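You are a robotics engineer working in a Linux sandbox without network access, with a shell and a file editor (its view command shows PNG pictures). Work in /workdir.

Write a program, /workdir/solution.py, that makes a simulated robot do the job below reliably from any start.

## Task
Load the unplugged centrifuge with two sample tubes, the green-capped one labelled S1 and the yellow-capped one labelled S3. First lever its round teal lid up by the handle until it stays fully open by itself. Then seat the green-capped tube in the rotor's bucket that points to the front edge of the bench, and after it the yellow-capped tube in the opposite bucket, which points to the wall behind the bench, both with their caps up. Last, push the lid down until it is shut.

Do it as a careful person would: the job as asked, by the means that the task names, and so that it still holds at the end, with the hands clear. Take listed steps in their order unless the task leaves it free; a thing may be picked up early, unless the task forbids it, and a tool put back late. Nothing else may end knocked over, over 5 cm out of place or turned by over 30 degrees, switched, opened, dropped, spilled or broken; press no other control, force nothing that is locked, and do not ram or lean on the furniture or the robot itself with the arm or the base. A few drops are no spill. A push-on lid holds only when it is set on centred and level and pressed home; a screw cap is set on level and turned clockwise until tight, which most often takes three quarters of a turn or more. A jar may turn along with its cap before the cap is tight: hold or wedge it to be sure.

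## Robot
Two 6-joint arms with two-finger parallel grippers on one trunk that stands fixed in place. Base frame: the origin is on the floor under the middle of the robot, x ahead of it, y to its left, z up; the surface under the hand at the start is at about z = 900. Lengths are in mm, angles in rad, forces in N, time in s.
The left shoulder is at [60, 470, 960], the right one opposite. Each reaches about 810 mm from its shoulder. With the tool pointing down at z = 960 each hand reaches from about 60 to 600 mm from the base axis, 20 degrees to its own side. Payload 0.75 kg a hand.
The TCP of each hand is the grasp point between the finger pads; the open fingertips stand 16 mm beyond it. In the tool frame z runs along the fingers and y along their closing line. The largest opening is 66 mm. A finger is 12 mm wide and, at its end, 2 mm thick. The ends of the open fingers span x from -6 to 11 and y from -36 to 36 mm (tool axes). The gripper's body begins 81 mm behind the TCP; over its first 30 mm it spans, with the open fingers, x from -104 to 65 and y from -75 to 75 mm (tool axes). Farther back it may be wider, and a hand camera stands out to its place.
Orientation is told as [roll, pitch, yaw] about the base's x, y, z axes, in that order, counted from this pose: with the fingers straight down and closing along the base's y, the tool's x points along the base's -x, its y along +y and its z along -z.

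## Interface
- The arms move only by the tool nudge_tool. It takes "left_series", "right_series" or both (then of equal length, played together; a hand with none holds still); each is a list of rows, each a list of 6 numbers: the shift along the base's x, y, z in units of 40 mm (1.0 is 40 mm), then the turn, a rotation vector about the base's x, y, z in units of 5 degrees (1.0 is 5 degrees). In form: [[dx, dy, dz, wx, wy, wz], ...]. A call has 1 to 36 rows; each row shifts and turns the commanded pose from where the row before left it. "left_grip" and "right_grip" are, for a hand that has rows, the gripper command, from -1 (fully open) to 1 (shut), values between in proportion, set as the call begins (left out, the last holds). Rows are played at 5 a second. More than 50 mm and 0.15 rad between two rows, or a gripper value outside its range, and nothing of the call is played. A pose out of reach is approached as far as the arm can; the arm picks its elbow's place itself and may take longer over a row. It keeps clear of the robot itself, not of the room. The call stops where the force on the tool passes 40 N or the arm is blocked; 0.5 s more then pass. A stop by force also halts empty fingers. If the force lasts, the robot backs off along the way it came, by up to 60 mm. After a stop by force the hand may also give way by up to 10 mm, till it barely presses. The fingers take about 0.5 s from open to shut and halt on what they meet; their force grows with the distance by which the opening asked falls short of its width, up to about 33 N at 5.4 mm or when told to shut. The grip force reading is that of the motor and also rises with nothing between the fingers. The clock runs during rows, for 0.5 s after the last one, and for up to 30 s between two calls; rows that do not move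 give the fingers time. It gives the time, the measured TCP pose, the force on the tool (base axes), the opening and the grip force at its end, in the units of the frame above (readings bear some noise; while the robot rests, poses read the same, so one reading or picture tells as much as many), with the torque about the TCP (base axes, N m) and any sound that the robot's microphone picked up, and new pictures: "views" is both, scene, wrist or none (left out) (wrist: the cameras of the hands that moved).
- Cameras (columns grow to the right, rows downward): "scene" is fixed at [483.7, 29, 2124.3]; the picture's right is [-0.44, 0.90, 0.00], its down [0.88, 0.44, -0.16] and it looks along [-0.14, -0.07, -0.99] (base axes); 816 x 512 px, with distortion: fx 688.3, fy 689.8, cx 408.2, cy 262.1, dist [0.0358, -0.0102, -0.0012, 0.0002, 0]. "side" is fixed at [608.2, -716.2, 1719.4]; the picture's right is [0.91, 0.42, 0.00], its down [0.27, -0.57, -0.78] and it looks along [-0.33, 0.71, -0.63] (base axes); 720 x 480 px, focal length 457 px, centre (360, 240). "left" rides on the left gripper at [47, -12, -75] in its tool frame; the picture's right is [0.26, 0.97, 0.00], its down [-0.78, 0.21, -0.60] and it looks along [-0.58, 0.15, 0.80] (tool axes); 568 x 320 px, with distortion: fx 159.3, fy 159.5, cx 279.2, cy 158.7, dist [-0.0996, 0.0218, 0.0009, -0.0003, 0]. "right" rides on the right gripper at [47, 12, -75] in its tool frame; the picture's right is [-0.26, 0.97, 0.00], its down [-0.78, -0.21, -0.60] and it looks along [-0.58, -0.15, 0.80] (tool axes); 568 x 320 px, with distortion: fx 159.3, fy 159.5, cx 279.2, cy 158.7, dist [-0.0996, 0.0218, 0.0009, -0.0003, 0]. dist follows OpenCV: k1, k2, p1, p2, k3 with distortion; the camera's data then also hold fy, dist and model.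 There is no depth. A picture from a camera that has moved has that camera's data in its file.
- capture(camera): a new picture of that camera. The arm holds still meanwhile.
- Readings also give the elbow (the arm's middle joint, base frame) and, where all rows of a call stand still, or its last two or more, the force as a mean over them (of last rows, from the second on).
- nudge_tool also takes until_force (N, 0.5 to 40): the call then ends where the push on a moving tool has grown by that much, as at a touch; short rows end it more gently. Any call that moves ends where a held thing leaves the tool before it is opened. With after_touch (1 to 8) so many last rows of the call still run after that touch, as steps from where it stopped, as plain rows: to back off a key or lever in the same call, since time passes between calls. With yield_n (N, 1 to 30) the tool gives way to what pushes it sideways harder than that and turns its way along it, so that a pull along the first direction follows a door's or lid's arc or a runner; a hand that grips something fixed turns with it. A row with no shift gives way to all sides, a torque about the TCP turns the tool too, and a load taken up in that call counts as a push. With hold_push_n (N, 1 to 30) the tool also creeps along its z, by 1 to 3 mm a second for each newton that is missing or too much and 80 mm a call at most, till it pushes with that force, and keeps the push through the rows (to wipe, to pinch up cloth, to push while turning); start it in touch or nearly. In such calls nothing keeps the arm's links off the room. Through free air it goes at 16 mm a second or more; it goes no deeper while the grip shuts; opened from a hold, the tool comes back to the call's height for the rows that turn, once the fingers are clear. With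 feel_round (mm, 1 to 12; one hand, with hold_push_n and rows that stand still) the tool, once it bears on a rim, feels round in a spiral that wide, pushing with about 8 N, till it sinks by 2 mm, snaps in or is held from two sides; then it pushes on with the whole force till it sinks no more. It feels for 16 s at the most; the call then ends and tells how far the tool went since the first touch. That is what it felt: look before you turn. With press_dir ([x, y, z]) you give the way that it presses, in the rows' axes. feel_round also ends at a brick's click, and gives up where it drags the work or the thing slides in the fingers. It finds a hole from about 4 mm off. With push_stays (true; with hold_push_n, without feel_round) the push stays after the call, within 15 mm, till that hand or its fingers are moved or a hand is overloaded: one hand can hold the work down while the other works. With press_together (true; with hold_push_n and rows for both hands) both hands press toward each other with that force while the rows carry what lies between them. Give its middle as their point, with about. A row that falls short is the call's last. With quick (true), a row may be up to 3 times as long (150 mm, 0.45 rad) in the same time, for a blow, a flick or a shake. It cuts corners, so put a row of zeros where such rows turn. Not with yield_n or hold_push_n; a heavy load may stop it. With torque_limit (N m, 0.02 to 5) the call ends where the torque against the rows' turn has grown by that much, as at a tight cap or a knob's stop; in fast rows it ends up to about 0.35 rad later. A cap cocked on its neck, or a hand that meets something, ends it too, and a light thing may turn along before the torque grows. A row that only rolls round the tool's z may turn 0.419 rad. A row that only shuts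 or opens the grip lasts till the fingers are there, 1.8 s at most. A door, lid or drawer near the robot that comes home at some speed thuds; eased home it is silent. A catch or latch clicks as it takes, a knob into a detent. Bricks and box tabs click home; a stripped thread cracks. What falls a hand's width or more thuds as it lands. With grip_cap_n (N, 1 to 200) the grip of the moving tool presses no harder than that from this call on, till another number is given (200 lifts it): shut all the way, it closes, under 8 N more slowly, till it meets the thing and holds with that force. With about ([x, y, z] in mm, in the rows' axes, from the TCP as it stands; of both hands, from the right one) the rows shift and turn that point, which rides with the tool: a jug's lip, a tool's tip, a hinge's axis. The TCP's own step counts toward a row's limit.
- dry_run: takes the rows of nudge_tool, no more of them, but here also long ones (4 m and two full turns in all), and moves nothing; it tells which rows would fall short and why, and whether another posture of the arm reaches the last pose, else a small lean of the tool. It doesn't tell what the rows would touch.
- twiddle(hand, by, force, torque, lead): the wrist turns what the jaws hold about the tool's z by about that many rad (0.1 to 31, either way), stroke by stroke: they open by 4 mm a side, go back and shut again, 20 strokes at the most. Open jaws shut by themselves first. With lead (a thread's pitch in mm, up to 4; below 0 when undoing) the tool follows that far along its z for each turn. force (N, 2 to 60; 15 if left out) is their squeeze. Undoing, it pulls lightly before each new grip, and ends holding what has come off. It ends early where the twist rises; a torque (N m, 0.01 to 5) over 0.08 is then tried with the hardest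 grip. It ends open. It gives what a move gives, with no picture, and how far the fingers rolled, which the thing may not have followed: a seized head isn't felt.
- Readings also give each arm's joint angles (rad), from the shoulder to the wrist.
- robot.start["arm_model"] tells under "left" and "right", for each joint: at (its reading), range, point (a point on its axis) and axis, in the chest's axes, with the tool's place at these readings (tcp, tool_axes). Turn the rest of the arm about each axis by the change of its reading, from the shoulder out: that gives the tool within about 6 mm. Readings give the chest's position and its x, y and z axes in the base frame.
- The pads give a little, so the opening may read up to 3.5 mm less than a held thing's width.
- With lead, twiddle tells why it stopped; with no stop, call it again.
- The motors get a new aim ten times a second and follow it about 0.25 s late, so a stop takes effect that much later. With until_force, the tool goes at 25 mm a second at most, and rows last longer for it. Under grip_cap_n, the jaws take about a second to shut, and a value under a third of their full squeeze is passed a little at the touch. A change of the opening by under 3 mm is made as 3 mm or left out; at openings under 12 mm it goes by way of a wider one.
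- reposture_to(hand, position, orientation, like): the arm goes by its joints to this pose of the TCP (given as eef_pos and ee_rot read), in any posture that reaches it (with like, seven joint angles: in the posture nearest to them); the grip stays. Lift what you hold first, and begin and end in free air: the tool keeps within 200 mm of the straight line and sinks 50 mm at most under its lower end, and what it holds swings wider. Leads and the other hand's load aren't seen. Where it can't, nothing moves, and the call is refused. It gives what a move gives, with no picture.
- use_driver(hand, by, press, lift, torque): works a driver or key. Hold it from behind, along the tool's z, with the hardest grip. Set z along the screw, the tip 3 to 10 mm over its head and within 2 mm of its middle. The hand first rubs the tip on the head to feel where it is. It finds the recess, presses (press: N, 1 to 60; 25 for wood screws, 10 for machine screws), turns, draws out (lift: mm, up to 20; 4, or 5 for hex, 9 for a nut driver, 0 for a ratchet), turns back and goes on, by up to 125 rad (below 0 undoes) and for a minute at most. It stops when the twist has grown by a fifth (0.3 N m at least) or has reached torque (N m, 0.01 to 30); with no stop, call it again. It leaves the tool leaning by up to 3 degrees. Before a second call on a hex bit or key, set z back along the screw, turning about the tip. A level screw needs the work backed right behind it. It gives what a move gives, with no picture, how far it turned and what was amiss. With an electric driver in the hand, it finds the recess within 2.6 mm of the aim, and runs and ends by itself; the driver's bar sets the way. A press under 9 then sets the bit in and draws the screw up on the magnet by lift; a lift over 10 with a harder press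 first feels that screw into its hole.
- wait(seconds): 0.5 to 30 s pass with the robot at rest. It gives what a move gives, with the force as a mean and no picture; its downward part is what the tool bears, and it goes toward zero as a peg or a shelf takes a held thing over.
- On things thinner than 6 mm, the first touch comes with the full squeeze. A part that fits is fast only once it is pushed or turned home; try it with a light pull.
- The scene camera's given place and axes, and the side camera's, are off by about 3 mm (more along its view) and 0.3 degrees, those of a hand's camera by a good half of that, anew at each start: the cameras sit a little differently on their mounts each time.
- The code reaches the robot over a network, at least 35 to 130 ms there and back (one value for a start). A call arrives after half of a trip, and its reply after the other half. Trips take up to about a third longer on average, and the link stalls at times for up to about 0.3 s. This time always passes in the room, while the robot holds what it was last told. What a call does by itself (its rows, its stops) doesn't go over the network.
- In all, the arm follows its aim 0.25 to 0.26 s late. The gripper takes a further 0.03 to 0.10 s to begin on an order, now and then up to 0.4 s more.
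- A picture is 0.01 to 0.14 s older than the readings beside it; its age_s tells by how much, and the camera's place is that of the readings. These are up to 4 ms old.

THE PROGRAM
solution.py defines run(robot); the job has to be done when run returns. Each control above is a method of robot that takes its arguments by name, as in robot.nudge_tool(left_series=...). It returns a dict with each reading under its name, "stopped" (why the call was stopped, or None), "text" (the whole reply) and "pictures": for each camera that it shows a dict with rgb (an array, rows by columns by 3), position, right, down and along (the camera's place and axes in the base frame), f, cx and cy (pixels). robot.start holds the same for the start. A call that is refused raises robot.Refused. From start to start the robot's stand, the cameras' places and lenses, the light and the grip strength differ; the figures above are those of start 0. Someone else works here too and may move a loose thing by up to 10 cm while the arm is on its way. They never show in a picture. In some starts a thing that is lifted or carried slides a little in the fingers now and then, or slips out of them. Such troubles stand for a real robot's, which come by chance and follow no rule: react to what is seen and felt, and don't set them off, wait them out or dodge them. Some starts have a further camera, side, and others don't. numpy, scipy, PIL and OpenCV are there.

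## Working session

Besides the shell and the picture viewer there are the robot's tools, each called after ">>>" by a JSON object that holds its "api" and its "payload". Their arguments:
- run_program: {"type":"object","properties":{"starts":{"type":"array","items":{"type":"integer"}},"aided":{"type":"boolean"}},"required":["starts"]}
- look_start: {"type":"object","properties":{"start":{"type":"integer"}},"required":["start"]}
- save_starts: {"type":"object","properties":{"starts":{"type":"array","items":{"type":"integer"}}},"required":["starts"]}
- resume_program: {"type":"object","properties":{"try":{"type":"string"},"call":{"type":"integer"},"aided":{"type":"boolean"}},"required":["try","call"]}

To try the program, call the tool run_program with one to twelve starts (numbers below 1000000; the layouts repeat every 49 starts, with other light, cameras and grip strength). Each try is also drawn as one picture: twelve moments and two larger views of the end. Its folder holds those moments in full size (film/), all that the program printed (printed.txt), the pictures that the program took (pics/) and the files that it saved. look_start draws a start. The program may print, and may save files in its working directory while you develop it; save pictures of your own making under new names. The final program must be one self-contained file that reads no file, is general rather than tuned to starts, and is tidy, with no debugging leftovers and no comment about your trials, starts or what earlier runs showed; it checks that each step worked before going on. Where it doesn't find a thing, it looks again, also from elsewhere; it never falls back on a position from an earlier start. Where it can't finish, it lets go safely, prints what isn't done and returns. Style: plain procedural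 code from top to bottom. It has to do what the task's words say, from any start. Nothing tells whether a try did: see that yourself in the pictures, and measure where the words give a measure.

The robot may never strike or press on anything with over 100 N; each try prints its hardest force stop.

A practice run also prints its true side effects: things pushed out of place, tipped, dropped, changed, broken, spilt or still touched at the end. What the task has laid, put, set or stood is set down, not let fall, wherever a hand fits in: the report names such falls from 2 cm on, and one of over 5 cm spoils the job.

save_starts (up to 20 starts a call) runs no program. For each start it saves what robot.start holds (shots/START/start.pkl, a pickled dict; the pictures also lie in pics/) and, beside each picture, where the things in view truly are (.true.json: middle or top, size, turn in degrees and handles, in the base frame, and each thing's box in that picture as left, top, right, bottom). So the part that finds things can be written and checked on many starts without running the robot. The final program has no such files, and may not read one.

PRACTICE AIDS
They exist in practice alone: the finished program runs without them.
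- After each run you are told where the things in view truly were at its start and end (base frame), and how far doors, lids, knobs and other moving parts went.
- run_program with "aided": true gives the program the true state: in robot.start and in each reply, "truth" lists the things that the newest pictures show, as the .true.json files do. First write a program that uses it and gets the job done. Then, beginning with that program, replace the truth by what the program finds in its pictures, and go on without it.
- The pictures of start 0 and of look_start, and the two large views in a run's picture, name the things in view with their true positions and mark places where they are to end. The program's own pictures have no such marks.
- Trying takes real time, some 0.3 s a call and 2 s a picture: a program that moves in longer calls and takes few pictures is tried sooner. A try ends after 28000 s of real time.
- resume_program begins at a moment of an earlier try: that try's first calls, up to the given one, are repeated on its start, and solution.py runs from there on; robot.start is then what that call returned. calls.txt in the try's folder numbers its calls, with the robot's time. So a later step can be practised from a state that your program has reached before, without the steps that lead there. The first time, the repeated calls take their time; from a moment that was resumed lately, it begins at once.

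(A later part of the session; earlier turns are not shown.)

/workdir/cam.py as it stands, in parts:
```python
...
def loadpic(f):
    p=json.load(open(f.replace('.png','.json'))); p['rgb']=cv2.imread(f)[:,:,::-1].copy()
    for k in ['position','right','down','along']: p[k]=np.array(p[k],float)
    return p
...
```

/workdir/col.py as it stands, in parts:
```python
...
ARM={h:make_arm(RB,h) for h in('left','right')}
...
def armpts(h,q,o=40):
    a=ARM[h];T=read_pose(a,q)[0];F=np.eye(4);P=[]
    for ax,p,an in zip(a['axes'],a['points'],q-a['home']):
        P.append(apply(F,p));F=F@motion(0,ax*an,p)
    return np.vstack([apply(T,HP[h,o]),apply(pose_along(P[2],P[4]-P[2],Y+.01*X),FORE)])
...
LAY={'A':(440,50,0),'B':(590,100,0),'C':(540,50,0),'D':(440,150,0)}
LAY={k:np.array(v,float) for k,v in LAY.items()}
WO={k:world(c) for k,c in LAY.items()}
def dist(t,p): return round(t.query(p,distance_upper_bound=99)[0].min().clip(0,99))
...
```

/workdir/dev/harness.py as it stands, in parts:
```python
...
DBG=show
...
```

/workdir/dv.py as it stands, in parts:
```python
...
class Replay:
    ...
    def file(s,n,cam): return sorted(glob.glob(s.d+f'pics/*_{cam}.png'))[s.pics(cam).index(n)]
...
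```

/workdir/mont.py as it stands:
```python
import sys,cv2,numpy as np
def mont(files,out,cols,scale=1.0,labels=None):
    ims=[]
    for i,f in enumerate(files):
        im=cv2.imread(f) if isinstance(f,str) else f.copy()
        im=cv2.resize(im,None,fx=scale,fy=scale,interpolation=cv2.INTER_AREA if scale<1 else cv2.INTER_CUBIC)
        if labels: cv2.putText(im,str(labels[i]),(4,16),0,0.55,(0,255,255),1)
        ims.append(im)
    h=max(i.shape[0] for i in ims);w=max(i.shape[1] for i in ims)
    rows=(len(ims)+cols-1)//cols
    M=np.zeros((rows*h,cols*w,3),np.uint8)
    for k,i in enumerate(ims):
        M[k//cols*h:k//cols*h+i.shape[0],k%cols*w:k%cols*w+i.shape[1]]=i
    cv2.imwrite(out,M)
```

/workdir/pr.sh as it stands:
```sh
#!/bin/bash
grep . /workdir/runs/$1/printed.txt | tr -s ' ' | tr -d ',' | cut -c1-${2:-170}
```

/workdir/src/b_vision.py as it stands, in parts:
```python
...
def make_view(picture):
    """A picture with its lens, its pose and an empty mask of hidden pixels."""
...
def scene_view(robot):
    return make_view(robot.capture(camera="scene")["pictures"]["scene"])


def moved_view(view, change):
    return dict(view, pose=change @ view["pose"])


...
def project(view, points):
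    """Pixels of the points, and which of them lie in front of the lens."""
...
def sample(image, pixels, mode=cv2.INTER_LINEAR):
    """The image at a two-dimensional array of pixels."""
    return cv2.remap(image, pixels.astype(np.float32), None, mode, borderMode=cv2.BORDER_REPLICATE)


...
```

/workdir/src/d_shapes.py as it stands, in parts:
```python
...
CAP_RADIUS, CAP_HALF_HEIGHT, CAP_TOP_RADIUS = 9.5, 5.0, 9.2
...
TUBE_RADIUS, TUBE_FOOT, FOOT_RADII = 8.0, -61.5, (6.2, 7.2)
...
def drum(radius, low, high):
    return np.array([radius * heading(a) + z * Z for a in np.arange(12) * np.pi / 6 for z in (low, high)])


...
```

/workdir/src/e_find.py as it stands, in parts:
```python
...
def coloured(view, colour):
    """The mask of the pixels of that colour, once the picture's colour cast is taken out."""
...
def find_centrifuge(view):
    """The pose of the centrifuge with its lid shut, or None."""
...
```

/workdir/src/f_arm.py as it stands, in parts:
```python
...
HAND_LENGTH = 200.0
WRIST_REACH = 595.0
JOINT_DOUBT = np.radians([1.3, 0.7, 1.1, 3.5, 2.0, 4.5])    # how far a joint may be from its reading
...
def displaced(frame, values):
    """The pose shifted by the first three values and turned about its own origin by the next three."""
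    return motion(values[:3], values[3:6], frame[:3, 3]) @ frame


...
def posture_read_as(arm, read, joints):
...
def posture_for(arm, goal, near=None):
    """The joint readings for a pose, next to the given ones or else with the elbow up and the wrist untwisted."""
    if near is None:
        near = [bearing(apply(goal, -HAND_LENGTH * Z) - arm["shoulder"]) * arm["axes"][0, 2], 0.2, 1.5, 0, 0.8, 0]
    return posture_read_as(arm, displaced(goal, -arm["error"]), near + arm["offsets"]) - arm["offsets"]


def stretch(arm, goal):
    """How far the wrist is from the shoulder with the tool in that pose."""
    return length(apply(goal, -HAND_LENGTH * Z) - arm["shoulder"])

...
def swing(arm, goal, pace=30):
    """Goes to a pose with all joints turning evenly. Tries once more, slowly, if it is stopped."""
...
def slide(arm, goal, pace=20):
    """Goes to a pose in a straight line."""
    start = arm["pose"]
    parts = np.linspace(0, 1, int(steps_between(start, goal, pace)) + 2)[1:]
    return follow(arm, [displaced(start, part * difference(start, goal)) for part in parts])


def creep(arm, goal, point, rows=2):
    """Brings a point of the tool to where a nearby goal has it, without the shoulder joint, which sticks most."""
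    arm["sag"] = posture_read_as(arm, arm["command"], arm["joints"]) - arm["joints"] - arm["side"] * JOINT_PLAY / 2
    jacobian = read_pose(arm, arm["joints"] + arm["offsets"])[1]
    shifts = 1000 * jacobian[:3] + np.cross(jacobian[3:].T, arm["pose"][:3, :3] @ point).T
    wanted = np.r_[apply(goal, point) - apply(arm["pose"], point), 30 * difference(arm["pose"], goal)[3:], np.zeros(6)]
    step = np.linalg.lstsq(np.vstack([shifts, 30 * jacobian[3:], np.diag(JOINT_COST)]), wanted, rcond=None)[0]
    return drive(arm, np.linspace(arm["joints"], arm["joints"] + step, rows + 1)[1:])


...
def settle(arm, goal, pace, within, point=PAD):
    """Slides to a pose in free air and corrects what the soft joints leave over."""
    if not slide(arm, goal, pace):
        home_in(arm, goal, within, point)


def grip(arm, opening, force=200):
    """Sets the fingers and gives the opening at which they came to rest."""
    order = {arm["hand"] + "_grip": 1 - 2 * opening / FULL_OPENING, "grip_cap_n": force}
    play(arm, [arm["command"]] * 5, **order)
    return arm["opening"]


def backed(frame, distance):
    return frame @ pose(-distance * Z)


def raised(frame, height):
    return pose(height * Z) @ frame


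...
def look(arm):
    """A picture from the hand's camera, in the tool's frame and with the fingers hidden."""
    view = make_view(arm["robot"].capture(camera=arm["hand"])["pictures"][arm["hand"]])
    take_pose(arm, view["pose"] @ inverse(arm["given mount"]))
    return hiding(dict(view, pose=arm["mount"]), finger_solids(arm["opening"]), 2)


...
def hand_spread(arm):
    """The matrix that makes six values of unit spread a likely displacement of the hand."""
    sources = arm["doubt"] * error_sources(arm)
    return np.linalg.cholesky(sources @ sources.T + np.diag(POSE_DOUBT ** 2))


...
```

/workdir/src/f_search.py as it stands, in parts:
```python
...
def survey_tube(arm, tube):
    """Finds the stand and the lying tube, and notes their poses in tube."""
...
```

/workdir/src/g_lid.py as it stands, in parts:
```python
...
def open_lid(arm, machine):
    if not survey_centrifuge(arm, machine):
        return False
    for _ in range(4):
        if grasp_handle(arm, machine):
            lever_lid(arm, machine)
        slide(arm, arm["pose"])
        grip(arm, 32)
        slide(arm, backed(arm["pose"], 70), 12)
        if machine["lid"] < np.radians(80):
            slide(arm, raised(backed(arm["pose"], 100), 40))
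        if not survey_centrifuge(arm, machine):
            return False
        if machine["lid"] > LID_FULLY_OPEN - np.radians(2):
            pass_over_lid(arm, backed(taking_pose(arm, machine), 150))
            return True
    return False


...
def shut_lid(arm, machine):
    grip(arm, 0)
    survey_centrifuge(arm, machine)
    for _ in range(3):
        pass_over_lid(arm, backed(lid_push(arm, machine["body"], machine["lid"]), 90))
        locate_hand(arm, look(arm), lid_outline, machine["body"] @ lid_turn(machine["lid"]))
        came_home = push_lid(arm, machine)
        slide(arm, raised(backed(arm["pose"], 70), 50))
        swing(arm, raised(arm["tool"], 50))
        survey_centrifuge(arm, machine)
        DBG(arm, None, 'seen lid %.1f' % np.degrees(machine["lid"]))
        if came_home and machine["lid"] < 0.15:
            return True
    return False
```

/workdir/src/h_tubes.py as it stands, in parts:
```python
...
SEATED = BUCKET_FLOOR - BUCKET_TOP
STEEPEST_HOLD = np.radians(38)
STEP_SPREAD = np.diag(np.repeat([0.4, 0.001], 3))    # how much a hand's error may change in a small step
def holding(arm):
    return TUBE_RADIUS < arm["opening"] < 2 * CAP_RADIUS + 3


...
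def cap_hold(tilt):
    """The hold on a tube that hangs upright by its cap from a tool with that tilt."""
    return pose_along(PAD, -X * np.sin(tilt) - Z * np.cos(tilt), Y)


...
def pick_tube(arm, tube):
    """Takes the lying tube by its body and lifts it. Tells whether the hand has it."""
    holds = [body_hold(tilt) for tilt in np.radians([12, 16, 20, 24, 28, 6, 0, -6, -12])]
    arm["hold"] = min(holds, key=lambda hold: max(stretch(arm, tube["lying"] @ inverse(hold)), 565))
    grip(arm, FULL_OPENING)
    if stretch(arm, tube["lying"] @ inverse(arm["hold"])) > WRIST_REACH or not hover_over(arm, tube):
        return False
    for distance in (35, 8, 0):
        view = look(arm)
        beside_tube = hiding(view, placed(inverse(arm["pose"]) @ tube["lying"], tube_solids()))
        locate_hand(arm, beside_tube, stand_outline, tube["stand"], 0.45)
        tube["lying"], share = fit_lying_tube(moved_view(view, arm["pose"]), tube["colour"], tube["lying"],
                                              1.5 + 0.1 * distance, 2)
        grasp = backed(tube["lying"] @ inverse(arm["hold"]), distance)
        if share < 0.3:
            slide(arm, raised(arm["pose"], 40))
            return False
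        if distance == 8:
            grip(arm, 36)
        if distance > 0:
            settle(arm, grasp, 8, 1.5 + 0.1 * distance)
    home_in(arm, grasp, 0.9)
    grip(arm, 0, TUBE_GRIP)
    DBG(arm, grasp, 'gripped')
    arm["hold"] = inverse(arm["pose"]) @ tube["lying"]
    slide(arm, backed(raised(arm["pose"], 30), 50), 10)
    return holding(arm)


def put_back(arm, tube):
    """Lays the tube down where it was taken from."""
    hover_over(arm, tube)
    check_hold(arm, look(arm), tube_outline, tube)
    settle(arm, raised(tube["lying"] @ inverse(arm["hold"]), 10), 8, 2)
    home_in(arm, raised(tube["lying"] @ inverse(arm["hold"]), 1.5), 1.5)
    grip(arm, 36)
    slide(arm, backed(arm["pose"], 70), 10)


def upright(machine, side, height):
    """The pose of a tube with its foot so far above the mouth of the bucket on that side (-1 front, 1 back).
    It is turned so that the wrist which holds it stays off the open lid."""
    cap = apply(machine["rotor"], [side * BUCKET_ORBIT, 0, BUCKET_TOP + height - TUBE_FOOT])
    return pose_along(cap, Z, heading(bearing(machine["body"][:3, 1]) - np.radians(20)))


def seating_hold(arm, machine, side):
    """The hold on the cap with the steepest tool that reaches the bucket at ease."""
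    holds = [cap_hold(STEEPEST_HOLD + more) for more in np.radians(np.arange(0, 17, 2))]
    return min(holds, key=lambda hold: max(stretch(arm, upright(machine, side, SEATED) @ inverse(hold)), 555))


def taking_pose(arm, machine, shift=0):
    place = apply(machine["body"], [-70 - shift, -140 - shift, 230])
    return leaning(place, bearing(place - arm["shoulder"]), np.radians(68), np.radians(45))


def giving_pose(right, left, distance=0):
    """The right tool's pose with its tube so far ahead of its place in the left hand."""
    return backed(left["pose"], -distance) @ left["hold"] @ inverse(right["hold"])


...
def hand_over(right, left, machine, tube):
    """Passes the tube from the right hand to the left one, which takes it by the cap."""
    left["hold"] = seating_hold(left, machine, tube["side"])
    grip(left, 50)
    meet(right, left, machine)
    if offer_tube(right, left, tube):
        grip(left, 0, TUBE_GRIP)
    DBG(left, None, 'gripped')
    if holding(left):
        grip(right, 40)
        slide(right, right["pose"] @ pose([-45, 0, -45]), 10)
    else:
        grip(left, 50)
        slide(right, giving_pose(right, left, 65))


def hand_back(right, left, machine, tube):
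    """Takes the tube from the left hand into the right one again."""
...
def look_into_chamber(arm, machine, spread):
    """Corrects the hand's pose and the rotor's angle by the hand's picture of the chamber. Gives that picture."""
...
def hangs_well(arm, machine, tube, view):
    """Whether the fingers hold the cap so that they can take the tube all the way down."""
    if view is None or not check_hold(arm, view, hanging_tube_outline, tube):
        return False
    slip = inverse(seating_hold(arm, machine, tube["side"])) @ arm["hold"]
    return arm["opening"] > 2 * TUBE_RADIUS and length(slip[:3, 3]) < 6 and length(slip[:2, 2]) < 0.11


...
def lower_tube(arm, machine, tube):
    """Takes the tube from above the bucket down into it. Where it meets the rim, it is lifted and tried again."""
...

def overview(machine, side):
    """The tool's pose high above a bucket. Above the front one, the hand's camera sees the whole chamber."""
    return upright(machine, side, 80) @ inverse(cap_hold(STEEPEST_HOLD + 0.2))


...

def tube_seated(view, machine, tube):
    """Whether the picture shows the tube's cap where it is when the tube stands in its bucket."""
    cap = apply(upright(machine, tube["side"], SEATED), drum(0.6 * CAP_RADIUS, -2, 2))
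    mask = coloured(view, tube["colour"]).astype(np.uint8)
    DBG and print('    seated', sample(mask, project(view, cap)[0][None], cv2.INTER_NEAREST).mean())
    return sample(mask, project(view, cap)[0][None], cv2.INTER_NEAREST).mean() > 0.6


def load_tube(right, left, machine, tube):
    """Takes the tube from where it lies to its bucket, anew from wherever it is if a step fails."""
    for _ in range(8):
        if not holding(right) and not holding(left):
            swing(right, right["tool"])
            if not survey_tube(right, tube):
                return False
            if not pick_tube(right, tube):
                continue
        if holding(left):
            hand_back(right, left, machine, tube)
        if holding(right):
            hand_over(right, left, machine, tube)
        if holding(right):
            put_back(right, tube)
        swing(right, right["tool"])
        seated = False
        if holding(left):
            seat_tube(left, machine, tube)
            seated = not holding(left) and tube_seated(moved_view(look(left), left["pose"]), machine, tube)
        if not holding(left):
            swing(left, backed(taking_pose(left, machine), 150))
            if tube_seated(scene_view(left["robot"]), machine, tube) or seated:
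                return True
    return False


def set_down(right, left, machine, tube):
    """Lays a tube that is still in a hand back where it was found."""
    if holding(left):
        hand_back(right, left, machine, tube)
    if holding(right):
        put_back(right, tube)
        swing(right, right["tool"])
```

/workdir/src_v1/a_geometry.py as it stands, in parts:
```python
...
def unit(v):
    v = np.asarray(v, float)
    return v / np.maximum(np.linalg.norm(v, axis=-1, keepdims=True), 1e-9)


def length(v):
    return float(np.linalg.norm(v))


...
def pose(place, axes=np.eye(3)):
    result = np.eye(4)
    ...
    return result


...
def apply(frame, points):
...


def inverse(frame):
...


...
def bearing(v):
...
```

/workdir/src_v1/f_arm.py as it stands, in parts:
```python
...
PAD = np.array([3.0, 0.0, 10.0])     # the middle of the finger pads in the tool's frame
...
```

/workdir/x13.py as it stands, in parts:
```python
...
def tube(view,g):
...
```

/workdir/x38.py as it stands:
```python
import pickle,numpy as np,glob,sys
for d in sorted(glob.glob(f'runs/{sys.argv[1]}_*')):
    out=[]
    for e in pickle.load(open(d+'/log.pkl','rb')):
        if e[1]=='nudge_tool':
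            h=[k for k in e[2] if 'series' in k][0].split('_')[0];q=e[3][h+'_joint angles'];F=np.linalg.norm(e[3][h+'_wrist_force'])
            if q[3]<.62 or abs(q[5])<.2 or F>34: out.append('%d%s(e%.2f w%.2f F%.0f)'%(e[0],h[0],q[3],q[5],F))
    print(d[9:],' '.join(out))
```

```bash
cd /workdir && cat > x39.py <<'E'
from col import *
a=ARM['left']
for k,C in LAY.items():
    c=pose(C+900*Z);M=dict(body=c,rotor=c,lid=1.745)
    for side,ts in((-1,(38,42)),(1,(38,46,52,56,60,64))):
        out=[]
        for t in ts:
            h=inverse(cap_hold(np.radians(t)));G=[upright(M,side,z)@h for z in(SEATED,8,35)];q=[posture_for(a,g) for g in G]
            out.append('t%d cl%d/%d e%.2f,%.2f,%.2f w%.2f'%(t,dist(WO[k],armpts('left',q[0],16)),dist(WO[k],armpts('left',q[2],40)),q[0][2],q[1][2],q[2][2],q[0][4]))
        print(k,side,' | '.join(out))
    out=[]
    for t,z in((49.5,80),(56,80),(56,70),(62,70)):
        q=posture_for(a,upright(M,-1,z)@inverse(cap_hold(np.radians(t))));out.append('t%d z%d cl%d e%.2f'%(t,z,dist(WO[k],armpts('left',q,40)),q[2]))
    print(k,'overview',out,'taking',posture_for(a,taking_pose(a,M)).round(2),posture_for(a,raised(taking_pose(a,M),25))[2].round(2))
E
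python x39.py
```

```text
A -1 t38 cl8/56 e1.42,1.29,1.19 w1.01 | t42 cl6/53 e1.49,1.37,1.27 w0.94
A 1 t38 cl11/22 e1.06,0.89,0.74 w1.04 | t46 cl14/31 e1.24,1.11,1.00 w0.84 | t52 cl20/33 e1.36,1.24,1.15 w0.72 | t56 cl15/33 e1.42,1.32,1.24 w0.65 | t60 cl10/35 e1.48,1.39,1.31 w0.60 | t64 cl8/35 e1.54,1.45,1.38 w0.57
A overview ['t49 z80 cl57 e1.24', 't56 z80 cl53 e1.37', 't56 z70 cl52 e1.40', 't62 z70 cl51 e1.50'] taking [ 1.1  0.3  1.3 -0.   0.3 -0.8] 1.22
B -1 t38 cl8/56 e1.11,0.96,0.82 w0.98 | t42 cl6/53 e1.21,1.07,0.95 w0.87
B 1 t38 cl14/30 e0.03,0.03,0.03 w1.42 | t46 cl20/40 e0.60,0.03,0.03 w0.99 | t52 cl20/46 e0.84,0.65,0.41 w0.76 | t56 cl15/44 e0.96,0.81,0.66 w0.63 | t60 cl10/41 e1.05,0.93,0.82 w0.52 | t64 cl8/39 e1.14,1.03,0.93 w0.42
B overview ['t49 z80 cl57 e0.96', 't56 z80 cl53 e1.13', 't56 z70 cl52 e1.17', 't62 z70 cl51 e1.30'] taking [ 0.8  0.5  1.  -0.   0.4 -0.8] 0.89
C -1 t38 cl8/56 e1.10,0.94,0.80 w1.03 | t42 cl6/53 e1.19,1.05,0.93 w0.93
C 1 t38 cl16/23 e0.03,0.03,0.03 w1.45 | t46 cl20/30 e0.69,0.36,0.03 w0.99 | t52 cl20/38 e0.90,0.73,0.54 w0.79 | t56 cl15/40 e1.01,0.87,0.73 w0.68 | t60 cl10/41 e1.10,0.97,0.87 w0.58 | t64 cl8/39 e1.17,1.07,0.97 w0.51
C overview ['t49 z80 cl57 e0.92', 't56 z80 cl53 e1.10', 't56 z70 cl52 e1.14', 't62 z70 cl51 e1.27'] taking [ 0.9  0.6  0.9 -0.   0.5 -0.8] 0.83
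D -1 t38 cl8/56 e1.78,1.67,1.58 w0.87 | t42 cl6/53 e1.84,1.73,1.64 w0.80
D 1 t38 cl20/44 e1.47,1.34,1.24 w0.86 | t46 cl20/48 e1.61,1.50,1.41 w0.67 | t52 cl20/46 e1.71,1.61,1.53 w0.54 | t56 cl15/44 e1.77,1.67,1.60 w0.47 | t60 cl10/41 e1.82,1.73,1.66 w0.42 | t64 cl8/39 e1.88,1.79,1.72 w0.39
D overview ['t49 z80 cl57 e1.61', 't56 z80 cl53 e1.72', 't56 z70 cl52 e1.75', 't62 z70 cl51 e1.84'] taking [ 1.   0.1  1.7 -0.   0.2 -0.8] 1.63
```

```bash
cd /workdir && python - <<'E'
p='src/f_arm.py';s=open(p).read()
s=s.replace('''    """The joint readings for a pose, next to the given ones or else with the elbow up and the wrist untwisted."""
    if near is None:
        near = [bearing(apply(goal, -HAND_LENGTH * Z) - arm["shoulder"]) * arm["axes"][0, 2], 0.2, 1.5, 0, 0.8, 0]
    return posture_read_as(arm, displaced(goal, -arm["error"]), near + arm["offsets"]) - arm["offsets"]
''','''    """The joint readings for a pose, next to the given ones or else with the elbow up and the wrist untwisted.
    A pose that is too far away is drawn toward the shoulder."""
    goal = displaced(goal, -arm["error"])
    wrist = apply(goal, -HAND_LENGTH * Z) - arm["shoulder"]
    goal = pose(unit(wrist) * min(WRIST_REACH - length(wrist), 0)) @ goal
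    if near is None:
        near = [bearing(wrist) * arm["axes"][0, 2], 0.2, 1.5, 0, 0.8, 0]
    return posture_read_as(arm, goal, near + arm["offsets"]) - arm["offsets"]
''').replace('WRIST_REACH = 595.0','WRIST_REACH = 599.0')
s=s.replace('''def creep(''','''def withdraw(arm, goal):
    """Slides away from things, once more if the joints' friction is taken for a touch."""
    if slide(arm, goal, 10):
        slide(arm, goal, 5)


def creep(''')
open(p,'w').write(s)
p='src/h_tubes.py';s=open(p).read()
s=s.replace('np.arange(0, 17, 2))]','np.arange(0, 19, 2))]').replace('SEATED) @ inverse(hold)), 555))','SEATED) @ inverse(hold)), 550))')
s=s.replace('> WRIST_REACH or not hover_over','> WRIST_REACH - 5 or not hover_over')
s=s.replace('slide(arm, backed(raised(arm["pose"], 30), 50), 10)','withdraw(arm, backed(raised(arm["pose"], 30), 50))')
s=s.replace('slide(arm, backed(arm["pose"], 70), 10)','withdraw(arm, backed(arm["pose"], 70))')
s=s.replace('slide(right, right["pose"] @ pose([-45, 0, -45]), 10)','withdraw(right, right["pose"] @ pose([-45, 0, -45]))')
s=s.replace('slide(right, giving_pose(right, left, 65))','withdraw(right, giving_pose(right, left, 65))')
a=s.index('def overview');b=s.index('def set_down')
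s=s[:a]+'''def tube_seated(view, machine, tube):
    """Whether the picture shows the tube's cap where it is when the tube stands in its bucket."""
    cap = apply(upright(machine, tube["side"], SEATED), drum(0.6 * CAP_RADIUS, -2, 2))
    mask = coloured(view, tube["colour"]).astype(np.uint8)
    DBG and print('    seated', sample(mask, project(view, cap)[0][None], cv2.INTER_NEAREST).mean())
    return sample(mask, project(view, cap)[0][None], cv2.INTER_NEAREST).mean() > 0.6


def seat_tube(arm, machine, tube):
    """Stands the tube in its bucket, or keeps it if that can't be done. Tells whether it is seen to stand there."""
    overview = upright(machine, -1, 80) @ inverse(cap_hold(STEEPEST_HOLD + 0.2))
    withdraw(arm, raised(arm["pose"], 25))
    slide(arm, overview)
    if not hangs_well(arm, machine, tube, look_into_chamber(arm, machine, hand_spread(arm))):
        return False
    above = upright(machine, tube["side"], 30) @ inverse(arm["hold"])
    slide(arm, above)
    settle(arm, raised(above, -15), 8, 3, apply(arm["hold"], TUBE_FOOT * Z))
    if hangs_well(arm, machine, tube, look_into_chamber(arm, machine, 4 * STEP_SPREAD)):
        if lower_tube(arm, machine, tube):
            grip(arm, 32)
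    creep(arm, raised(arm["pose"], 20), PAD, 4)
    withdraw(arm, above)
    seated = not holding(arm) and tube_seated(moved_view(look(arm), arm["pose"]), machine, tube)
    withdraw(arm, overview)
    return seated


def load_tube(right, left, machine, tube):
    """Takes the tube from where it lies to its bucket, anew from wherever it is if a step fails."""
    for _ in range(8):
        if not holding(right) and not holding(left):
            swing(right, right["tool"])
            if not survey_tube(right, tube):
                return False
            if not pick_tube(right, tube):
                continue
        if holding(left):
            hand_back(right, left, machine, tube)
        if holding(right):
            hand_over(right, left, machine, tube)
        if holding(right):
            put_back(right, tube)
        swing(right, right["tool"])
        seated = holding(left) and seat_tube(left, machine, tube)
        if not holding(left):
            swing(left, backed(taking_pose(left, machine), 150))
            if tube_seated(scene_view(left["robot"]), machine, tube) or seated:
                return True
    return False


'''+s[b:]
open(p,'w').write(s)
p='src/g_lid.py';s=open(p).read()
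s=s.replace('slide(arm, backed(arm["pose"], 70), 12)','withdraw(arm, backed(arm["pose"], 70))').replace('slide(arm, raised(backed(arm["pose"], 70), 50))','withdraw(arm, raised(backed(arm["pose"], 70), 50))')
open(p,'w').write(s)
E
python build.py full
```

```text
(no output)
```

>>> {"api": "run_program", "payload": {"starts": [25,26,27,28,29,52,55,68]}}

```text
start 25: the program ran to its end; ended at 394 s after 209 calls; force stops 0; side effects: none; picture: runs/023_start25/film.png
truly, at the start (base frame, mm): centrifuge lid middle [440.0, 151.0, 1063.0], turned to -0.0 degrees (shut 0.0, open 100.0); sample tube middle [422.0, -100.0, 938.0], turned -90.0 degrees; sample tube middle [422.0, -220.0, 938.0], turned -90.0 degrees; notebook cover middle [390.0, 600.0, 912.0], turned to -0.0 degrees (shut 0.0, open 175.0); bench centrifuge cord middle [457.0, 428.0, 911.0]; notebook middle [390.0, 600.0, 905.0], turned -90.0 degrees; tube cap middle [393.0, -220.0, 938.0], turned -90.0 degrees; marker pen middle [550.0, 600.0, 909.0], turned -90.0 degrees; centrifuge rotor middle [440.0, 150.0, 994.0], turned to -0.0 degrees (shut 0.0, open 360.0); bench centrifuge middle [440.0, 152.0, 976.0], turned 0.0 degrees; gas manifold middle [622.0, -615.0, 994.0], turned -90.0 degrees; tube stand middle [440.0, -160.0, 915.0], turned -90.0 degrees; vial head middle [669.0, -583.0, 998.0], turned -90.0 degrees; vial head middle [661.0, -646.0, 1000.0], turned -90.0 degrees; tube cap middle [393.0, -100.0, 938.0], turned -90.0 degrees
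truly, at the end (base frame, mm): centrifuge lid middle [440.0, 151.0, 1063.0], turned to -0.0 degrees (shut 0.0, open 100.0); sample tube middle [384.0, 151.0, 1012.0], turned -122.0 degrees; sample tube middle [495.0, 149.0, 1012.0], turned -122.0 degrees; notebook cover middle [390.0, 600.0, 912.0], turned to -0.0 degrees (shut 0.0, open 175.0); notebook middle [390.0, 600.0, 905.0], turned -90.0 degrees; bench centrifuge cord middle [457.0, 428.0, 911.0]; tube cap middle [384.0, 151.0, 1042.0], turned -122.0 degrees; gas manifold middle [622.0, -615.0, 994.0], turned -90.0 degrees; marker pen middle [550.0, 600.0, 909.0], turned -90.0 degrees; centrifuge rotor middle [440.0, 150.0, 994.0], turned to -0.6 degrees (shut 0.0, open 360.0); tube cap middle [495.0, 149.0, 1042.0], turned -122.0 degrees; vial head middle [669.0, -583.0, 998.0], turned -90.0 degrees; tube stand middle [440.0, -158.0, 915.0], turned -90.0 degrees; vial head middle [661.0, -646.0, 1000.0], turned -90.0 degrees; bench centrifuge middle [440.0, 152.0, 976.0], turned 0.0 degrees
truly, parts that move: centrifuge lid turns from 0 (shut) to 100 (open) degrees: -0 at the start, -0 to 99.8 on the way, -0 at the end; notebook cover turns from 0 (shut) to 175 (open) degrees: -0 at the start, -0 to -0 on the way, -0 at the end; centrifuge rotor turns from 0 (shut) to 360 (open) degrees: -0 at the start, -0.6 to -0 on the way, -0.6 at the end; centrifuge mains switch turns from -12 (shut) to 12 (open) degrees: -12 at the start, -12 to -12 on the way, -12 at the end; lid lock bolt slides from 0 (shut) to 20 (open) mm: -0 at the start, -0 to -0 on the way, -0 at the end; centrifuge start button slides from 0 (shut) to 3 (open) mm: -0 at the start, -0 to -0 on the way, -0 at the end; centrifuge stop button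 slides from 0 (shut) to 3 (open) mm: -0 at the start, -0 to -0 on the way, -0 at the end

start 26: the program ran to its end; ended at 310 s after 165 calls; force stops 0; side effects: none; picture: runs/023_start26/film.png
truly, at the start (base frame, mm): centrifuge lid middle [540.0, 51.0, 1063.0], turned to -0.0 degrees (shut 0.0, open 100.0); sample tube middle [522.0, -200.0, 938.0], turned -90.0 degrees; sample tube middle [522.0, -320.0, 938.0], turned -90.0 degrees; notebook cover middle [490.0, 500.0, 912.0], turned to -0.0 degrees (shut 0.0, open 175.0); notebook middle [490.0, 500.0, 905.0], turned -90.0 degrees; tube cap middle [493.0, -320.0, 938.0], turned -90.0 degrees; bench centrifuge cord middle [557.0, 328.0, 911.0]; tube cap middle [493.0, -200.0, 938.0], turned -90.0 degrees; tube stand middle [540.0, -260.0, 915.0], turned -90.0 degrees; marker pen middle [650.0, 500.0, 909.0], turned -90.0 degrees
truly, at the end (base frame, mm): centrifuge lid middle [540.0, 51.0, 1063.0], turned to -0.0 degrees (shut 0.0, open 100.0); sample tube middle [485.0, 50.0, 1012.0], turned -110.0 degrees; left centrifuge bucket top [485.0, 50.0, 980.0], turned 0.0 degrees; sample tube middle [595.0, 51.0, 1012.0], turned -121.0 degrees; notebook cover middle [490.0, 500.0, 912.0], turned to -0.0 degrees (shut 0.0, open 175.0); notebook middle [490.0, 500.0, 905.0], turned -90.0 degrees; tube stand middle [540.0, -260.0, 915.0], turned -90.0 degrees; bench centrifuge cord middle [557.0, 328.0, 911.0]
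truly, parts that move: centrifuge lid turns from 0 (shut) to 100 (open) degrees: -0 at the start, -0 to 99.9 on the way, -0 at the end; notebook cover turns from 0 (shut) to 175 (open) degrees: -0 at the start, -0 to -0 on the way, -0 at the end; centrifuge rotor turns from 0 (shut) to 360 (open) degrees: -0 at the start, -0.8 to 0.4 on the way, -0.2 at the end; centrifuge start button slides from 0 (shut) to 3 (open) mm: -0 at the start, -0 to -0 on the way, -0 at the end; centrifuge stop button slides from 0 (shut) to 3 (open) mm: -0 at the start, -0 to -0 on the way, -0 at the end; centrifuge mains switch turns from -12 (shut) to 12 (open) degrees: -12 at the start, -12 to -12 on the way, -12 at the end; lid lock bolt slides from 0 (shut) to 20 (open) mm: -0 at the start, -0 to -0 on the way, -0 at the end

start 27: the program ran to its end; ended at 308 s after 164 calls; force stops 0; side effects: none; picture: runs/023_start27/film.png
truly, at the start (base frame, mm): centrifuge lid middle [440.0, 151.0, 1063.0], turned to -0.0 degrees (shut 0.0, open 100.0); sample tube middle [422.0, -100.0, 938.0], turned -90.0 degrees; sample tube middle [422.0, -220.0, 938.0], turned -90.0 degrees; notebook cover middle [390.0, 600.0, 912.0], turned to -0.0 degrees (shut 0.0, open 175.0); bench centrifuge cord middle [457.0, 428.0, 911.0]; notebook middle [390.0, 600.0, 905.0], turned -90.0 degrees; tube cap middle [393.0, -220.0, 938.0], turned -90.0 degrees; marker pen middle [550.0, 600.0, 909.0], turned -90.0 degrees; centrifuge rotor middle [440.0, 150.0, 994.0], turned to -0.0 degrees (shut 0.0, open 360.0); bench centrifuge middle [440.0, 152.0, 976.0], turned 0.0 degrees; gas manifold middle [622.0, -615.0, 994.0], turned -90.0 degrees; vial head middle [669.0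, -583.0, 998.0], turned -90.0 degrees; tube stand middle [440.0, -160.0, 915.0], turned -90.0 degrees; vial head middle [661.0, -646.0, 1000.0], turned -90.0 degrees; tube cap middle [393.0, -100.0, 938.0], turned -90.0 degrees
truly, at the end (base frame, mm): centrifuge lid middle [440.0, 151.0, 1063.0], turned to -0.0 degrees (shut 0.0, open 100.0); sample tube middle [384.0, 152.0, 1012.0], turned -111.0 degrees; sample tube middle [495.0, 149.0, 1012.0], turned -112.0 degrees; notebook cover middle [390.0, 600.0, 912.0], turned to -0.0 degrees (shut 0.0, open 175.0); bench centrifuge cord middle [457.0, 428.0, 911.0]; notebook middle [390.0, 600.0, 905.0], turned -90.0 degrees; tube cap middle [384.0, 152.0, 1042.0], turned -111.0 degrees; centrifuge rotor middle [440.0, 150.0, 994.0], turned to -2.1 degrees (shut 0.0, open 360.0); tube cap middle [495.0, 149.0, 1042.0], turned -112.0 degrees; marker pen middle [550.0, 600.0, 909.0], turned -90.0 degrees; gas manifold middle [622.0, -615.0, 994.0], turned -90.0 degrees; tube stand middle [440.0, -160.0, 915.0], turned -90.0 degrees; vial head middle [669.0, -583.0, 998.0], turned -90.0 degrees; bench centrifuge middle [440.0, 152.0, 976.0], turned 0.0 degrees; vial head middle [661.0, -646.0, 1000.0], turned -90.0 degrees
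truly, parts that move: centrifuge lid turns from 0 (shut) to 100 (open) degrees: -0 at the start, -0 to 100 on the way, -0 at the end; notebook cover turns from 0 (shut) to 175 (open) degrees: -0 at the start, -0 to -0 on the way, -0 at the end; centrifuge rotor turns from 0 (shut) to 360 (open) degrees: -0 at the start, -2.2 to -0 on the way, -2.1 at the end; centrifuge start button slides from 0 (shut) to 3 (open) mm: -0 at the start, -0 to -0 on the way, -0 at the end; centrifuge stop button slides from 0 (shut) to 3 (open) mm: -0 at the start, -0 to -0 on the way, -0 at the end; centrifuge mains switch turns from -12 (shut) to 12 (open) degrees: -12 at the start, -12 to -12 on the way, -12 at the end; lid lock bolt slides from 0 (shut) to 20 (open) mm: -0 at the start, -0 to -0 on the way, -0 at the end

start 28: the program ran to its end; ended at 330 s after 171 calls; force stops 0; side effects: none; picture: runs/023_start28/film.png
truly, at the start (base frame, mm): centrifuge lid middle [540.0, 51.0, 1063.0], turned to -0.0 degrees (shut 0.0, open 100.0); sample tube middle [522.0, -200.0, 938.0], turned -90.0 degrees; sample tube middle [522.0, -320.0, 938.0], turned -90.0 degrees; notebook cover middle [490.0, 500.0, 912.0], turned to -0.0 degrees (shut 0.0, open 175.0); notebook middle [490.0, 500.0, 905.0], turned -90.0 degrees; tube cap middle [493.0, -320.0, 938.0], turned -90.0 degrees; bench centrifuge cord middle [557.0, 328.0, 911.0]; tube cap middle [493.0, -200.0, 938.0], turned -90.0 degrees; tube stand middle [540.0, -260.0, 915.0], turned -90.0 degrees; marker pen middle [650.0, 500.0, 909.0], turned -90.0 degrees
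truly, at the end (base frame, mm): centrifuge lid middle [540.0, 51.0, 1063.0], turned to -0.0 degrees (shut 0.0, open 100.0); sample tube middle [484.0, 54.0, 1012.0], turned -127.0 degrees; left centrifuge bucket top [485.0, 53.0, 980.0], turned -3.0 degrees; sample tube middle [595.0, 47.0, 1012.0], turned -121.0 degrees; notebook cover middle [490.0, 500.0, 912.0], turned to -0.0 degrees (shut 0.0, open 175.0); notebook middle [490.0, 500.0, 905.0], turned -90.0 degrees; tube stand middle [539.0, -260.0, 915.0], turned -90.0 degrees; bench centrifuge cord middle [557.0, 328.0, 911.0]
truly, parts that move: centrifuge lid turns from 0 (shut) to 100 (open) degrees: -0 at the start, -0 to 99.9 on the way, -0 at the end; notebook cover turns from 0 (shut) to 175 (open) degrees: -0 at the start, -0 to -0 on the way, -0 at the end; centrifuge rotor turns from 0 (shut) to 360 (open) degrees: -0 at the start, -3.2 to -0 on the way, -3.2 at the end; centrifuge mains switch turns from -12 (shut) to 12 (open) degrees: -12 at the start, -12 to -12 on the way, -12 at the end; lid lock bolt slides from 0 (shut) to 20 (open) mm: -0 at the start, -0 to -0 on the way, -0 at the end; centrifuge start button slides from 0 (shut) to 3 (open) mm: -0 at the start, -0 to -0 on the way, -0 at the end; centrifuge stop button slides from 0 (shut) to 3 (open) mm: -0 at the start, -0 to -0 on the way, -0 at the end

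start 29: the program ran to its end; ended at 386 s after 204 calls; force stops 19, the hardest at 40 N; side effects: none; picture: runs/023_start29/film.png
truly, at the start (base frame, mm): centrifuge lid middle [540.0, 51.0, 1063.0], turned to -0.0 degrees (shut 0.0, open 100.0); sample tube middle [522.0, -200.0, 938.0], turned -90.0 degrees; sample tube middle [522.0, -320.0, 938.0], turned -90.0 degrees; notebook cover middle [490.0, 500.0, 912.0], turned to -0.0 degrees (shut 0.0, open 175.0); notebook middle [490.0, 500.0, 905.0], turned -90.0 degrees; tube cap middle [493.0, -320.0, 938.0], turned -90.0 degrees; bench centrifuge cord middle [557.0, 328.0, 911.0]; tube cap middle [493.0, -200.0, 938.0], turned -90.0 degrees; tube stand middle [540.0, -260.0, 915.0], turned -90.0 degrees; marker pen middle [650.0, 500.0, 909.0], turned -90.0 degrees
truly, at the end (base frame, mm): centrifuge lid middle [540.0, 51.0, 1063.0], turned to -0.0 degrees (shut 0.0, open 100.0); sample tube middle [484.0, 50.0, 1012.0], turned -111.0 degrees; left centrifuge bucket top [485.0, 50.0, 980.0], turned 0.0 degrees; sample tube middle [595.0, 50.0, 1012.0], turned -122.0 degrees; notebook cover middle [490.0, 500.0, 912.0], turned to -0.0 degrees (shut 0.0, open 175.0); notebook middle [490.0, 500.0, 905.0], turned -90.0 degrees; tube stand middle [540.0, -258.0, 915.0], turned -90.0 degrees; bench centrifuge cord middle [557.0, 327.0, 911.0]
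truly, parts that move: centrifuge lid turns from 0 (shut) to 100 (open) degrees: -0 at the start, -0 to 100 on the way, -0 at the end; notebook cover turns from 0 (shut) to 175 (open) degrees: -0 at the start, -0 to -0 on the way, -0 at the end; centrifuge rotor turns from 0 (shut) to 360 (open) degrees: -0 at the start, -0.9 to 0.3 on the way, -0.4 at the end; centrifuge start button slides from 0 (shut) to 3 (open) mm: -0 at the start, -0 to -0 on the way, -0 at the end; centrifuge stop button slides from 0 (shut) to 3 (open) mm: -0 at the start, -0 to -0 on the way, -0 at the end; centrifuge mains switch turns from -12 (shut) to 12 (open) degrees: -12 at the start, -12 to -12 on the way, -12 at the end; lid lock bolt slides from 0 (shut) to 20 (open) mm: -0 at the start, -0 to -0 on the way, -0 at the end

start 52: the program ran to its end; ended at 335 s after 177 calls; force stops 0; side effects: none; picture: runs/023_start52/film.png
truly, at the start (base frame, mm): centrifuge lid middle [440.0, 51.0, 1063.0], turned to -0.0 degrees (shut 0.0, open 100.0); sample tube middle [422.0, -200.0, 938.0], turned -90.0 degrees; left centrifuge bucket top [385.0, 50.0, 980.0], turned 0.0 degrees; sample tube middle [422.0, -320.0, 938.0], turned -90.0 degrees; notebook cover middle [390.0, 500.0, 912.0], turned to -0.0 degrees (shut 0.0, open 175.0); notebook middle [390.0, 500.0, 905.0], turned -90.0 degrees; tube cap middle [393.0, -320.0, 938.0], turned -90.0 degrees; bench centrifuge cord middle [457.0, 328.0, 911.0]; tube stand middle [440.0, -260.0, 915.0], turned -90.0 degrees; marker pen middle [550.0, 500.0, 909.0], turned -90.0 degrees; tube cap middle [393.0, -200.0, 938.0], turned -90.0 degrees
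truly, at the end (base frame, mm): centrifuge lid middle [440.0, 51.0, 1063.0], turned to -0.0 degrees (shut 0.0, open 100.0); sample tube middle [385.0, 51.0, 1012.0], turned -79.0 degrees; sample tube middle [495.0, 51.0, 1012.0], turned -56.0 degrees; notebook cover middle [390.0, 500.0, 912.0], turned to -0.0 degrees (shut 0.0, open 175.0); notebook middle [390.0, 500.0, 905.0], turned -90.0 degrees; tube stand middle [441.0, -243.0, 915.0], turned -91.0 degrees; bench centrifuge cord middle [457.0, 328.0, 911.0]; marker pen middle [550.0, 500.0, 909.0], turned -90.0 degrees
truly, parts that move: centrifuge lid turns from 0 (shut) to 100 (open) degrees: -0 at the start, -0 to 99.8 on the way, -0 at the end; notebook cover turns from 0 (shut) to 175 (open) degrees: -0 at the start, -0 to -0 on the way, -0 at the end; centrifuge rotor turns from 0 (shut) to 360 (open) degrees: -0 at the start, -0.1 to -0 on the way, 0 at the end; centrifuge stop button slides from 0 (shut) to 3 (open) mm: -0 at the start, -0 to -0 on the way, -0 at the end; centrifuge mains switch turns from -12 (shut) to 12 (open) degrees: -12 at the start, -12 to -12 on the way, -12 at the end; centrifuge start button slides from 0 (shut) to 3 (open) mm: -0 at the start, -0 to -0 on the way, -0 at the end; lid lock bolt slides from 0 (shut) to 20 (open) mm: -0 at the start, -0 to -0 on the way, -0 at the end

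start 55: the program ran to its end; ended at 187 s after 105 calls; force stops 0; side effects: none; picture: runs/023_start55/film.png
truly, at the start (base frame, mm): centrifuge lid middle [440.0, 51.0, 1063.0], turned to -0.0 degrees (shut 0.0, open 100.0); sample tube middle [422.0, -200.0, 938.0], turned -90.0 degrees; sample tube middle [422.0, -320.0, 938.0], turned -90.0 degrees; notebook cover middle [390.0, 500.0, 912.0], turned to -0.0 degrees (shut 0.0, open 175.0); notebook middle [390.0, 500.0, 905.0], turned -90.0 degrees; tube cap middle [393.0, -320.0, 938.0], turned -90.0 degrees; bench centrifuge cord middle [457.0, 328.0, 911.0]; tube stand middle [440.0, -260.0, 915.0], turned -90.0 degrees; marker pen middle [550.0, 500.0, 909.0], turned -90.0 degrees; tube cap middle [393.0, -200.0, 938.0], turned -90.0 degrees
truly, at the end (base frame, mm): centrifuge lid middle [440.0, 213.0, 1187.0], turned to 100.0 degrees (shut 0.0, open 100.0); sample tube middle [385.0, 51.0, 1012.0], turned -112.0 degrees; left centrifuge bucket top [385.0, 51.0, 980.0], turned -1.0 degrees; sample tube middle [422.0, -322.0, 938.0], turned -90.0 degrees; right centrifuge bucket top [495.0, 49.0, 980.0], turned -1.0 degrees; tube cap middle [385.0, 51.0, 1042.0], turned -112.0 degrees; centrifuge rotor middle [440.0, 50.0, 994.0], turned to -1.4 degrees (shut 0.0, open 360.0); bench centrifuge middle [440.0, 52.0, 976.0], turned 0.0 degrees; tube cap middle [393.0, -322.0, 938.0], turned -90.0 degrees; tube stand middle [440.0, -260.0, 915.0], turned -90.0 degrees; centrifuge mains switch middle [535.0, -84.0, 941.0], turned to -12.0 degrees (shut -12.0, open 12.0); bench centrifuge cord middle [457.0, 328.0, 911.0]
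truly, parts that move: centrifuge lid turns from 0 (shut) to 100 (open) degrees: -0 at the start, -0 to 100 on the way, 100 at the end; notebook cover turns from 0 (shut) to 175 (open) degrees: -0 at the start, -0 to -0 on the way, -0 at the end; centrifuge rotor turns from 0 (shut) to 360 (open) degrees: -0 at the start, -1.5 to -0 on the way, -1.4 at the end; centrifuge mains switch turns from -12 (shut) to 12 (open) degrees: -12 at the start, -12 to -12 on the way, -12 at the end; lid lock bolt slides from 0 (shut) to 20 (open) mm: -0 at the start, -0 to -0 on the way, -0 at the end; centrifuge start button slides from 0 (shut) to 3 (open) mm: -0 at the start, -0 to -0 on the way, -0 at the end; centrifuge stop button slides from 0 (shut) to 3 (open) mm: -0 at the start, -0 to -0 on the way, -0 at the end

start 68: the program ran to its end; ended at 322 s after 175 calls; force stops 0; side effects: none; picture: runs/023_start68/film.png
truly, at the start (base frame, mm): centrifuge lid middle [590.0, 101.0, 1063.0], turned to -0.0 degrees (shut 0.0, open 100.0); sample tube middle [572.0, -150.0, 938.0], turned -90.0 degrees; sample tube middle [572.0, -270.0, 938.0], turned -90.0 degrees; notebook cover middle [540.0, 550.0, 912.0], turned to -0.0 degrees (shut 0.0, open 175.0); notebook middle [540.0, 550.0, 905.0], turned -90.0 degrees; tube cap middle [543.0, -270.0, 938.0], turned -90.0 degrees; bench centrifuge cord middle [607.0, 378.0, 911.0]
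truly, at the end (base frame, mm): centrifuge lid middle [590.0, 101.0, 1063.0], turned to -0.0 degrees (shut 0.0, open 100.0); sample tube middle [535.0, 100.0, 1012.0], turned -123.0 degrees; left centrifuge bucket top [535.0, 100.0, 980.0], turned 0.0 degrees; sample tube middle [645.0, 100.0, 1012.0], turned -142.0 degrees; notebook cover middle [540.0, 550.0, 912.0], turned to -0.0 degrees (shut 0.0, open 175.0); notebook middle [540.0, 550.0, 905.0], turned -90.0 degrees; bench centrifuge cord middle [607.0, 378.0, 911.0]
truly, parts that move: centrifuge lid turns from 0 (shut) to 100 (open) degrees: -0 at the start, -0 to 100 on the way, -0 at the end; notebook cover turns from 0 (shut) to 175 (open) degrees: -0 at the start, -0 to -0 on the way, -0 at the end; centrifuge rotor turns from 0 (shut) to 360 (open) degrees: -0 at the start, -0.4 to 0.1 on the way, -0.4 at the end; centrifuge start button slides from 0 (shut) to 3 (open) mm: -0 at the start, -0 to -0 on the way, -0 at the end; centrifuge stop button slides from 0 (shut) to 3 (open) mm: -0 at the start, -0 to -0 on the way, -0 at the end; centrifuge mains switch turns from -12 (shut) to 12 (open) degrees: -12 at the start, -12 to -12 on the way, -12 at the end
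```

```bash
cd /workdir; python ins.py 023; python x38.py 023; ./pr.sh 023_start55 150 | tail -22
```

```text
25 |G HOLDr@47(0.58 2.7mm -0d) mm mm mm HOLDl@79(0.53 1.8mm 6d) HOLDl@85(0.58 2.3mm -6d) BACK mm m . -7 -22 -27 S0.3 S1.0 |Y mm mm . -8 -20 -29 S0.6 S1.0 |S
26 |G mm m . -5 -18 -27 S0.3 S1.0 |Y mm mm m . -9 -19 -30 HOLDl@141(0.71 4.0mm -11d) S0.7 S1.0 |S
27 |G mm mm m . -8 -21 -30 S0.2 S1.0 |Y mm m . -5 -18 -29 S0.5 S1.0 |S
28 |G mm m .. -9 -19 -28 S0.2 S1.0 |Y mm m .. <0.5,-0.2,-1.1> . -8 -21 -26 -31 S0.6 S1.0 |S
29 !10 !11 !12 !13 !14 !15 !16 !17 !18 !19 !20 !21 !22 !23 !24 !25 !40 !41 !42 |G mm m . -7 -22 -31 S0.7 S1.0 |Y mm mm mm . -9 -24 -27 HOLDl@178(0.67 3.4mm -12d) S0.5 S1.0 |S
52 |G HOLDr@45(0.28 3.6mm -1d) m HOLDr@48(0.32 5.0mm 3d) m HOLDr@51(0.29 4.0mm -1d) m HOLDr@54(0.35 3.0mm 20d) m HOLDr@59(0.58 5.3mm -22d) mm m . -9 -20 -29 S0.3 S1.0 |Y HOLDr@119(0.30 4.8mm -0d) m HOLDr@122(0.28 0.9mm 0d) m HOLDr@128(0.33 3.7mm 4d) m HOLDr@131(0.34 5.0mm 4d) m . -9 -18 -30 S0.8 S1.0 |S
55 |G mm mm . -10 -21 -29 S0.4 S0.5 Not done: seat the green-capped tube, seat the yellow-capped tube, shut the lid
68 |G HOLDr@41(0.48 4.4mm -0d) mm HOLDr@50(0.43 0.7mm 1d) m HOLDr@53(0.44 0.1mm 0d) mm . <0.4,1.0,-2.9> -16 -27 S0.4 S1.0 |Y mm mm mm m .. <-1.2,-0.6,-4.0> -18 -30 S0.5 S1.0 |S
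start25 12l(e1.79 w0.20 F10) 45l(e1.73 w0.17 F15) 67l(e1.72 w0.17 F5) 84l(e1.71 w0.18 F6) 94l(e1.71 w0.18 F7) 96l(e1.71 w0.18 F5) 97l(e1.71 w0.18 F12) 107l(e1.72 w0.18 F5) 152l(e1.72 w0.18 F15) 166l(e1.71 w0.18 F8)
start26 
start27 12l(e1.78 w0.19 F9) 47l(e1.72 w0.18 F17) 64l(e1.71 w0.17 F7)
start28 125l(e0.81 w0.84 F37) 130l(e0.84 w0.82 F36)
start29 
start52 
start55 
start68 135l(e0.75 w0.79 F35)
[70] line [-0.4 0.5 8.7] l t 139.3 [ 381.8 44.7 1090.2] F [ 8. -18. 8.] gap 18.2 q [1.09 0.26 1.25 -0.53 1.16 0.82]
 fit[72] share 0.65 sup 120 [ 0.4 1. 0.3 -0.3 0.4 0.2 -0.6]
 believe l [0.1 0.4 0.1] [-0. 0. 0.] offsets [-0.6 0.2 0.1 3.1 -0.2 -0. ] [ 1.9 -0.1 -0.2]
[72] push [ 0.1 0.9 -9.5] l t 143.1 [ 382.3 45.9 1071.9] F [ 8. -18. 6.] gap 18.2 q [1.09 0.26 1.32 -0.54 1.11 0.86]
 fit[74] share 0.68 sup 95 [ 0. 0.5 -0.6 -0.5 0.7 0.1 -0.3]
 believe l [ 0. 0.2 -0.2] [-0. 0. 0.] offsets [-0.6 0.2 0.1 3.1 -0.2 -0. ] [ 1.9 -0. -0.3]
[74] push [ -0.1 0.9 -21.1] l t 145.4 [ 382.7 46.7 1060.4] F [ 8. -17. 5.] gap 18.2 q [1.09 0.26 1.35 -0.54 1.07 0.86]
 fit[76] share 0.66 sup 79 [ 1.1 -0. 0.2 -0.5 0.3 0. -0. ]
 believe l [ 0.4 -0. 0.1] [-0. 0. 0.] offsets [-0.6 0.2 0.1 3.1 -0.3 -0.1] [ 2. -0.1 -0.3]
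[76] push [ 0.3 -0.6 -28.6] l t 147.7 [ 382.8 45.7 1052.8] F [ 7. -16. 5.] gap 18.2 q [1.09 0.26 1.38 -0.55 1.03 0.87]
 hold[77] l share 0.76 slid [-0.6 -0.2 0.3] [0. 0.6 0. ] cap [3.3 0.3 7.8] tilt 37.1
 seated 0.375
 seated 0.4583333333333333
 fit[86] share 0.84 sup 107 [ 1. -0.2 0.1]
 fit[89] share 0.84 sup 107 [ 1. -0.2 0.2]
 fit[92] share 0.84 sup 106 [ 1. -0.2 0.1]
 fit[95] share 0.84 sup 106 [ 1. -0.2 0.1]
 fit[98] share 0.83 sup 106 [ 1. -0.2 0.1]
 fit[101] share 0.83 sup 106 [ 1. -0.2 0.2]
 fit[104] share 0.83 sup 106 [ 1. -0.2 0.2]
Not done: seat the green-capped tube seat the yellow-capped tube shut the lid
real 389 calls 105
```

```bash
cd /workdir && cat > x40.py <<'E'
from dv import *
ims=[];lab=[]
for r in('023_start55','023_start27','023_start52'):
    R=Replay(r);txt=open(R.d+'printed.txt').read()
    caps=[(e[0],e[2]['camera']) for e in R.log if e[1]=='capture']
    k=[i for i in range(1,len(caps)) if caps[i][1]=='scene' and caps[i-1][1]=='left' and caps[i][0]>50][0]
    B=find_centrifuge(make_view(R.start['pictures']['scene']))
    v=make_view(loadpic(R.file(caps[k][0],'scene')));u=project(v,apply(B,[-55,0,141]))[0][0].astype(int)
    def both(v,sl,s):
        im=v['rgb'][:,:,::-1].astype('uint8');m=coloured(v,'green')
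        a=cv2.resize(im[sl],None,fx=s,fy=s,interpolation=cv2.INTER_NEAREST);mm=cv2.resize(m[sl].astype('uint8'),None,fx=s,fy=s,interpolation=cv2.INTER_NEAREST)
        cv2.drawContours(a,cv2.findContours(mm,cv2.RETR_LIST,cv2.CHAIN_APPROX_NONE)[0],-1,(0,0,255),1);return a
    ims.append(both(v,np.s_[u[1]-20:u[1]+20,u[0]-20:u[0]+20],8));lab.append(r);print(v['rgb'][u[1],u[0]])
    v=make_view(loadpic(R.file(caps[k-1][0],'left')));ims.append(both(v,np.s_[0:160,210:370],2));lab.append('')
mont(ims[::2]+ims[1::2],'m.png',3,1,lab[::2]+lab[1::2])
E
python x40.py
```

```text
[ 87. 108.  84.]
[ 38. 124.  70.]
[ 68. 170. 110.]
```

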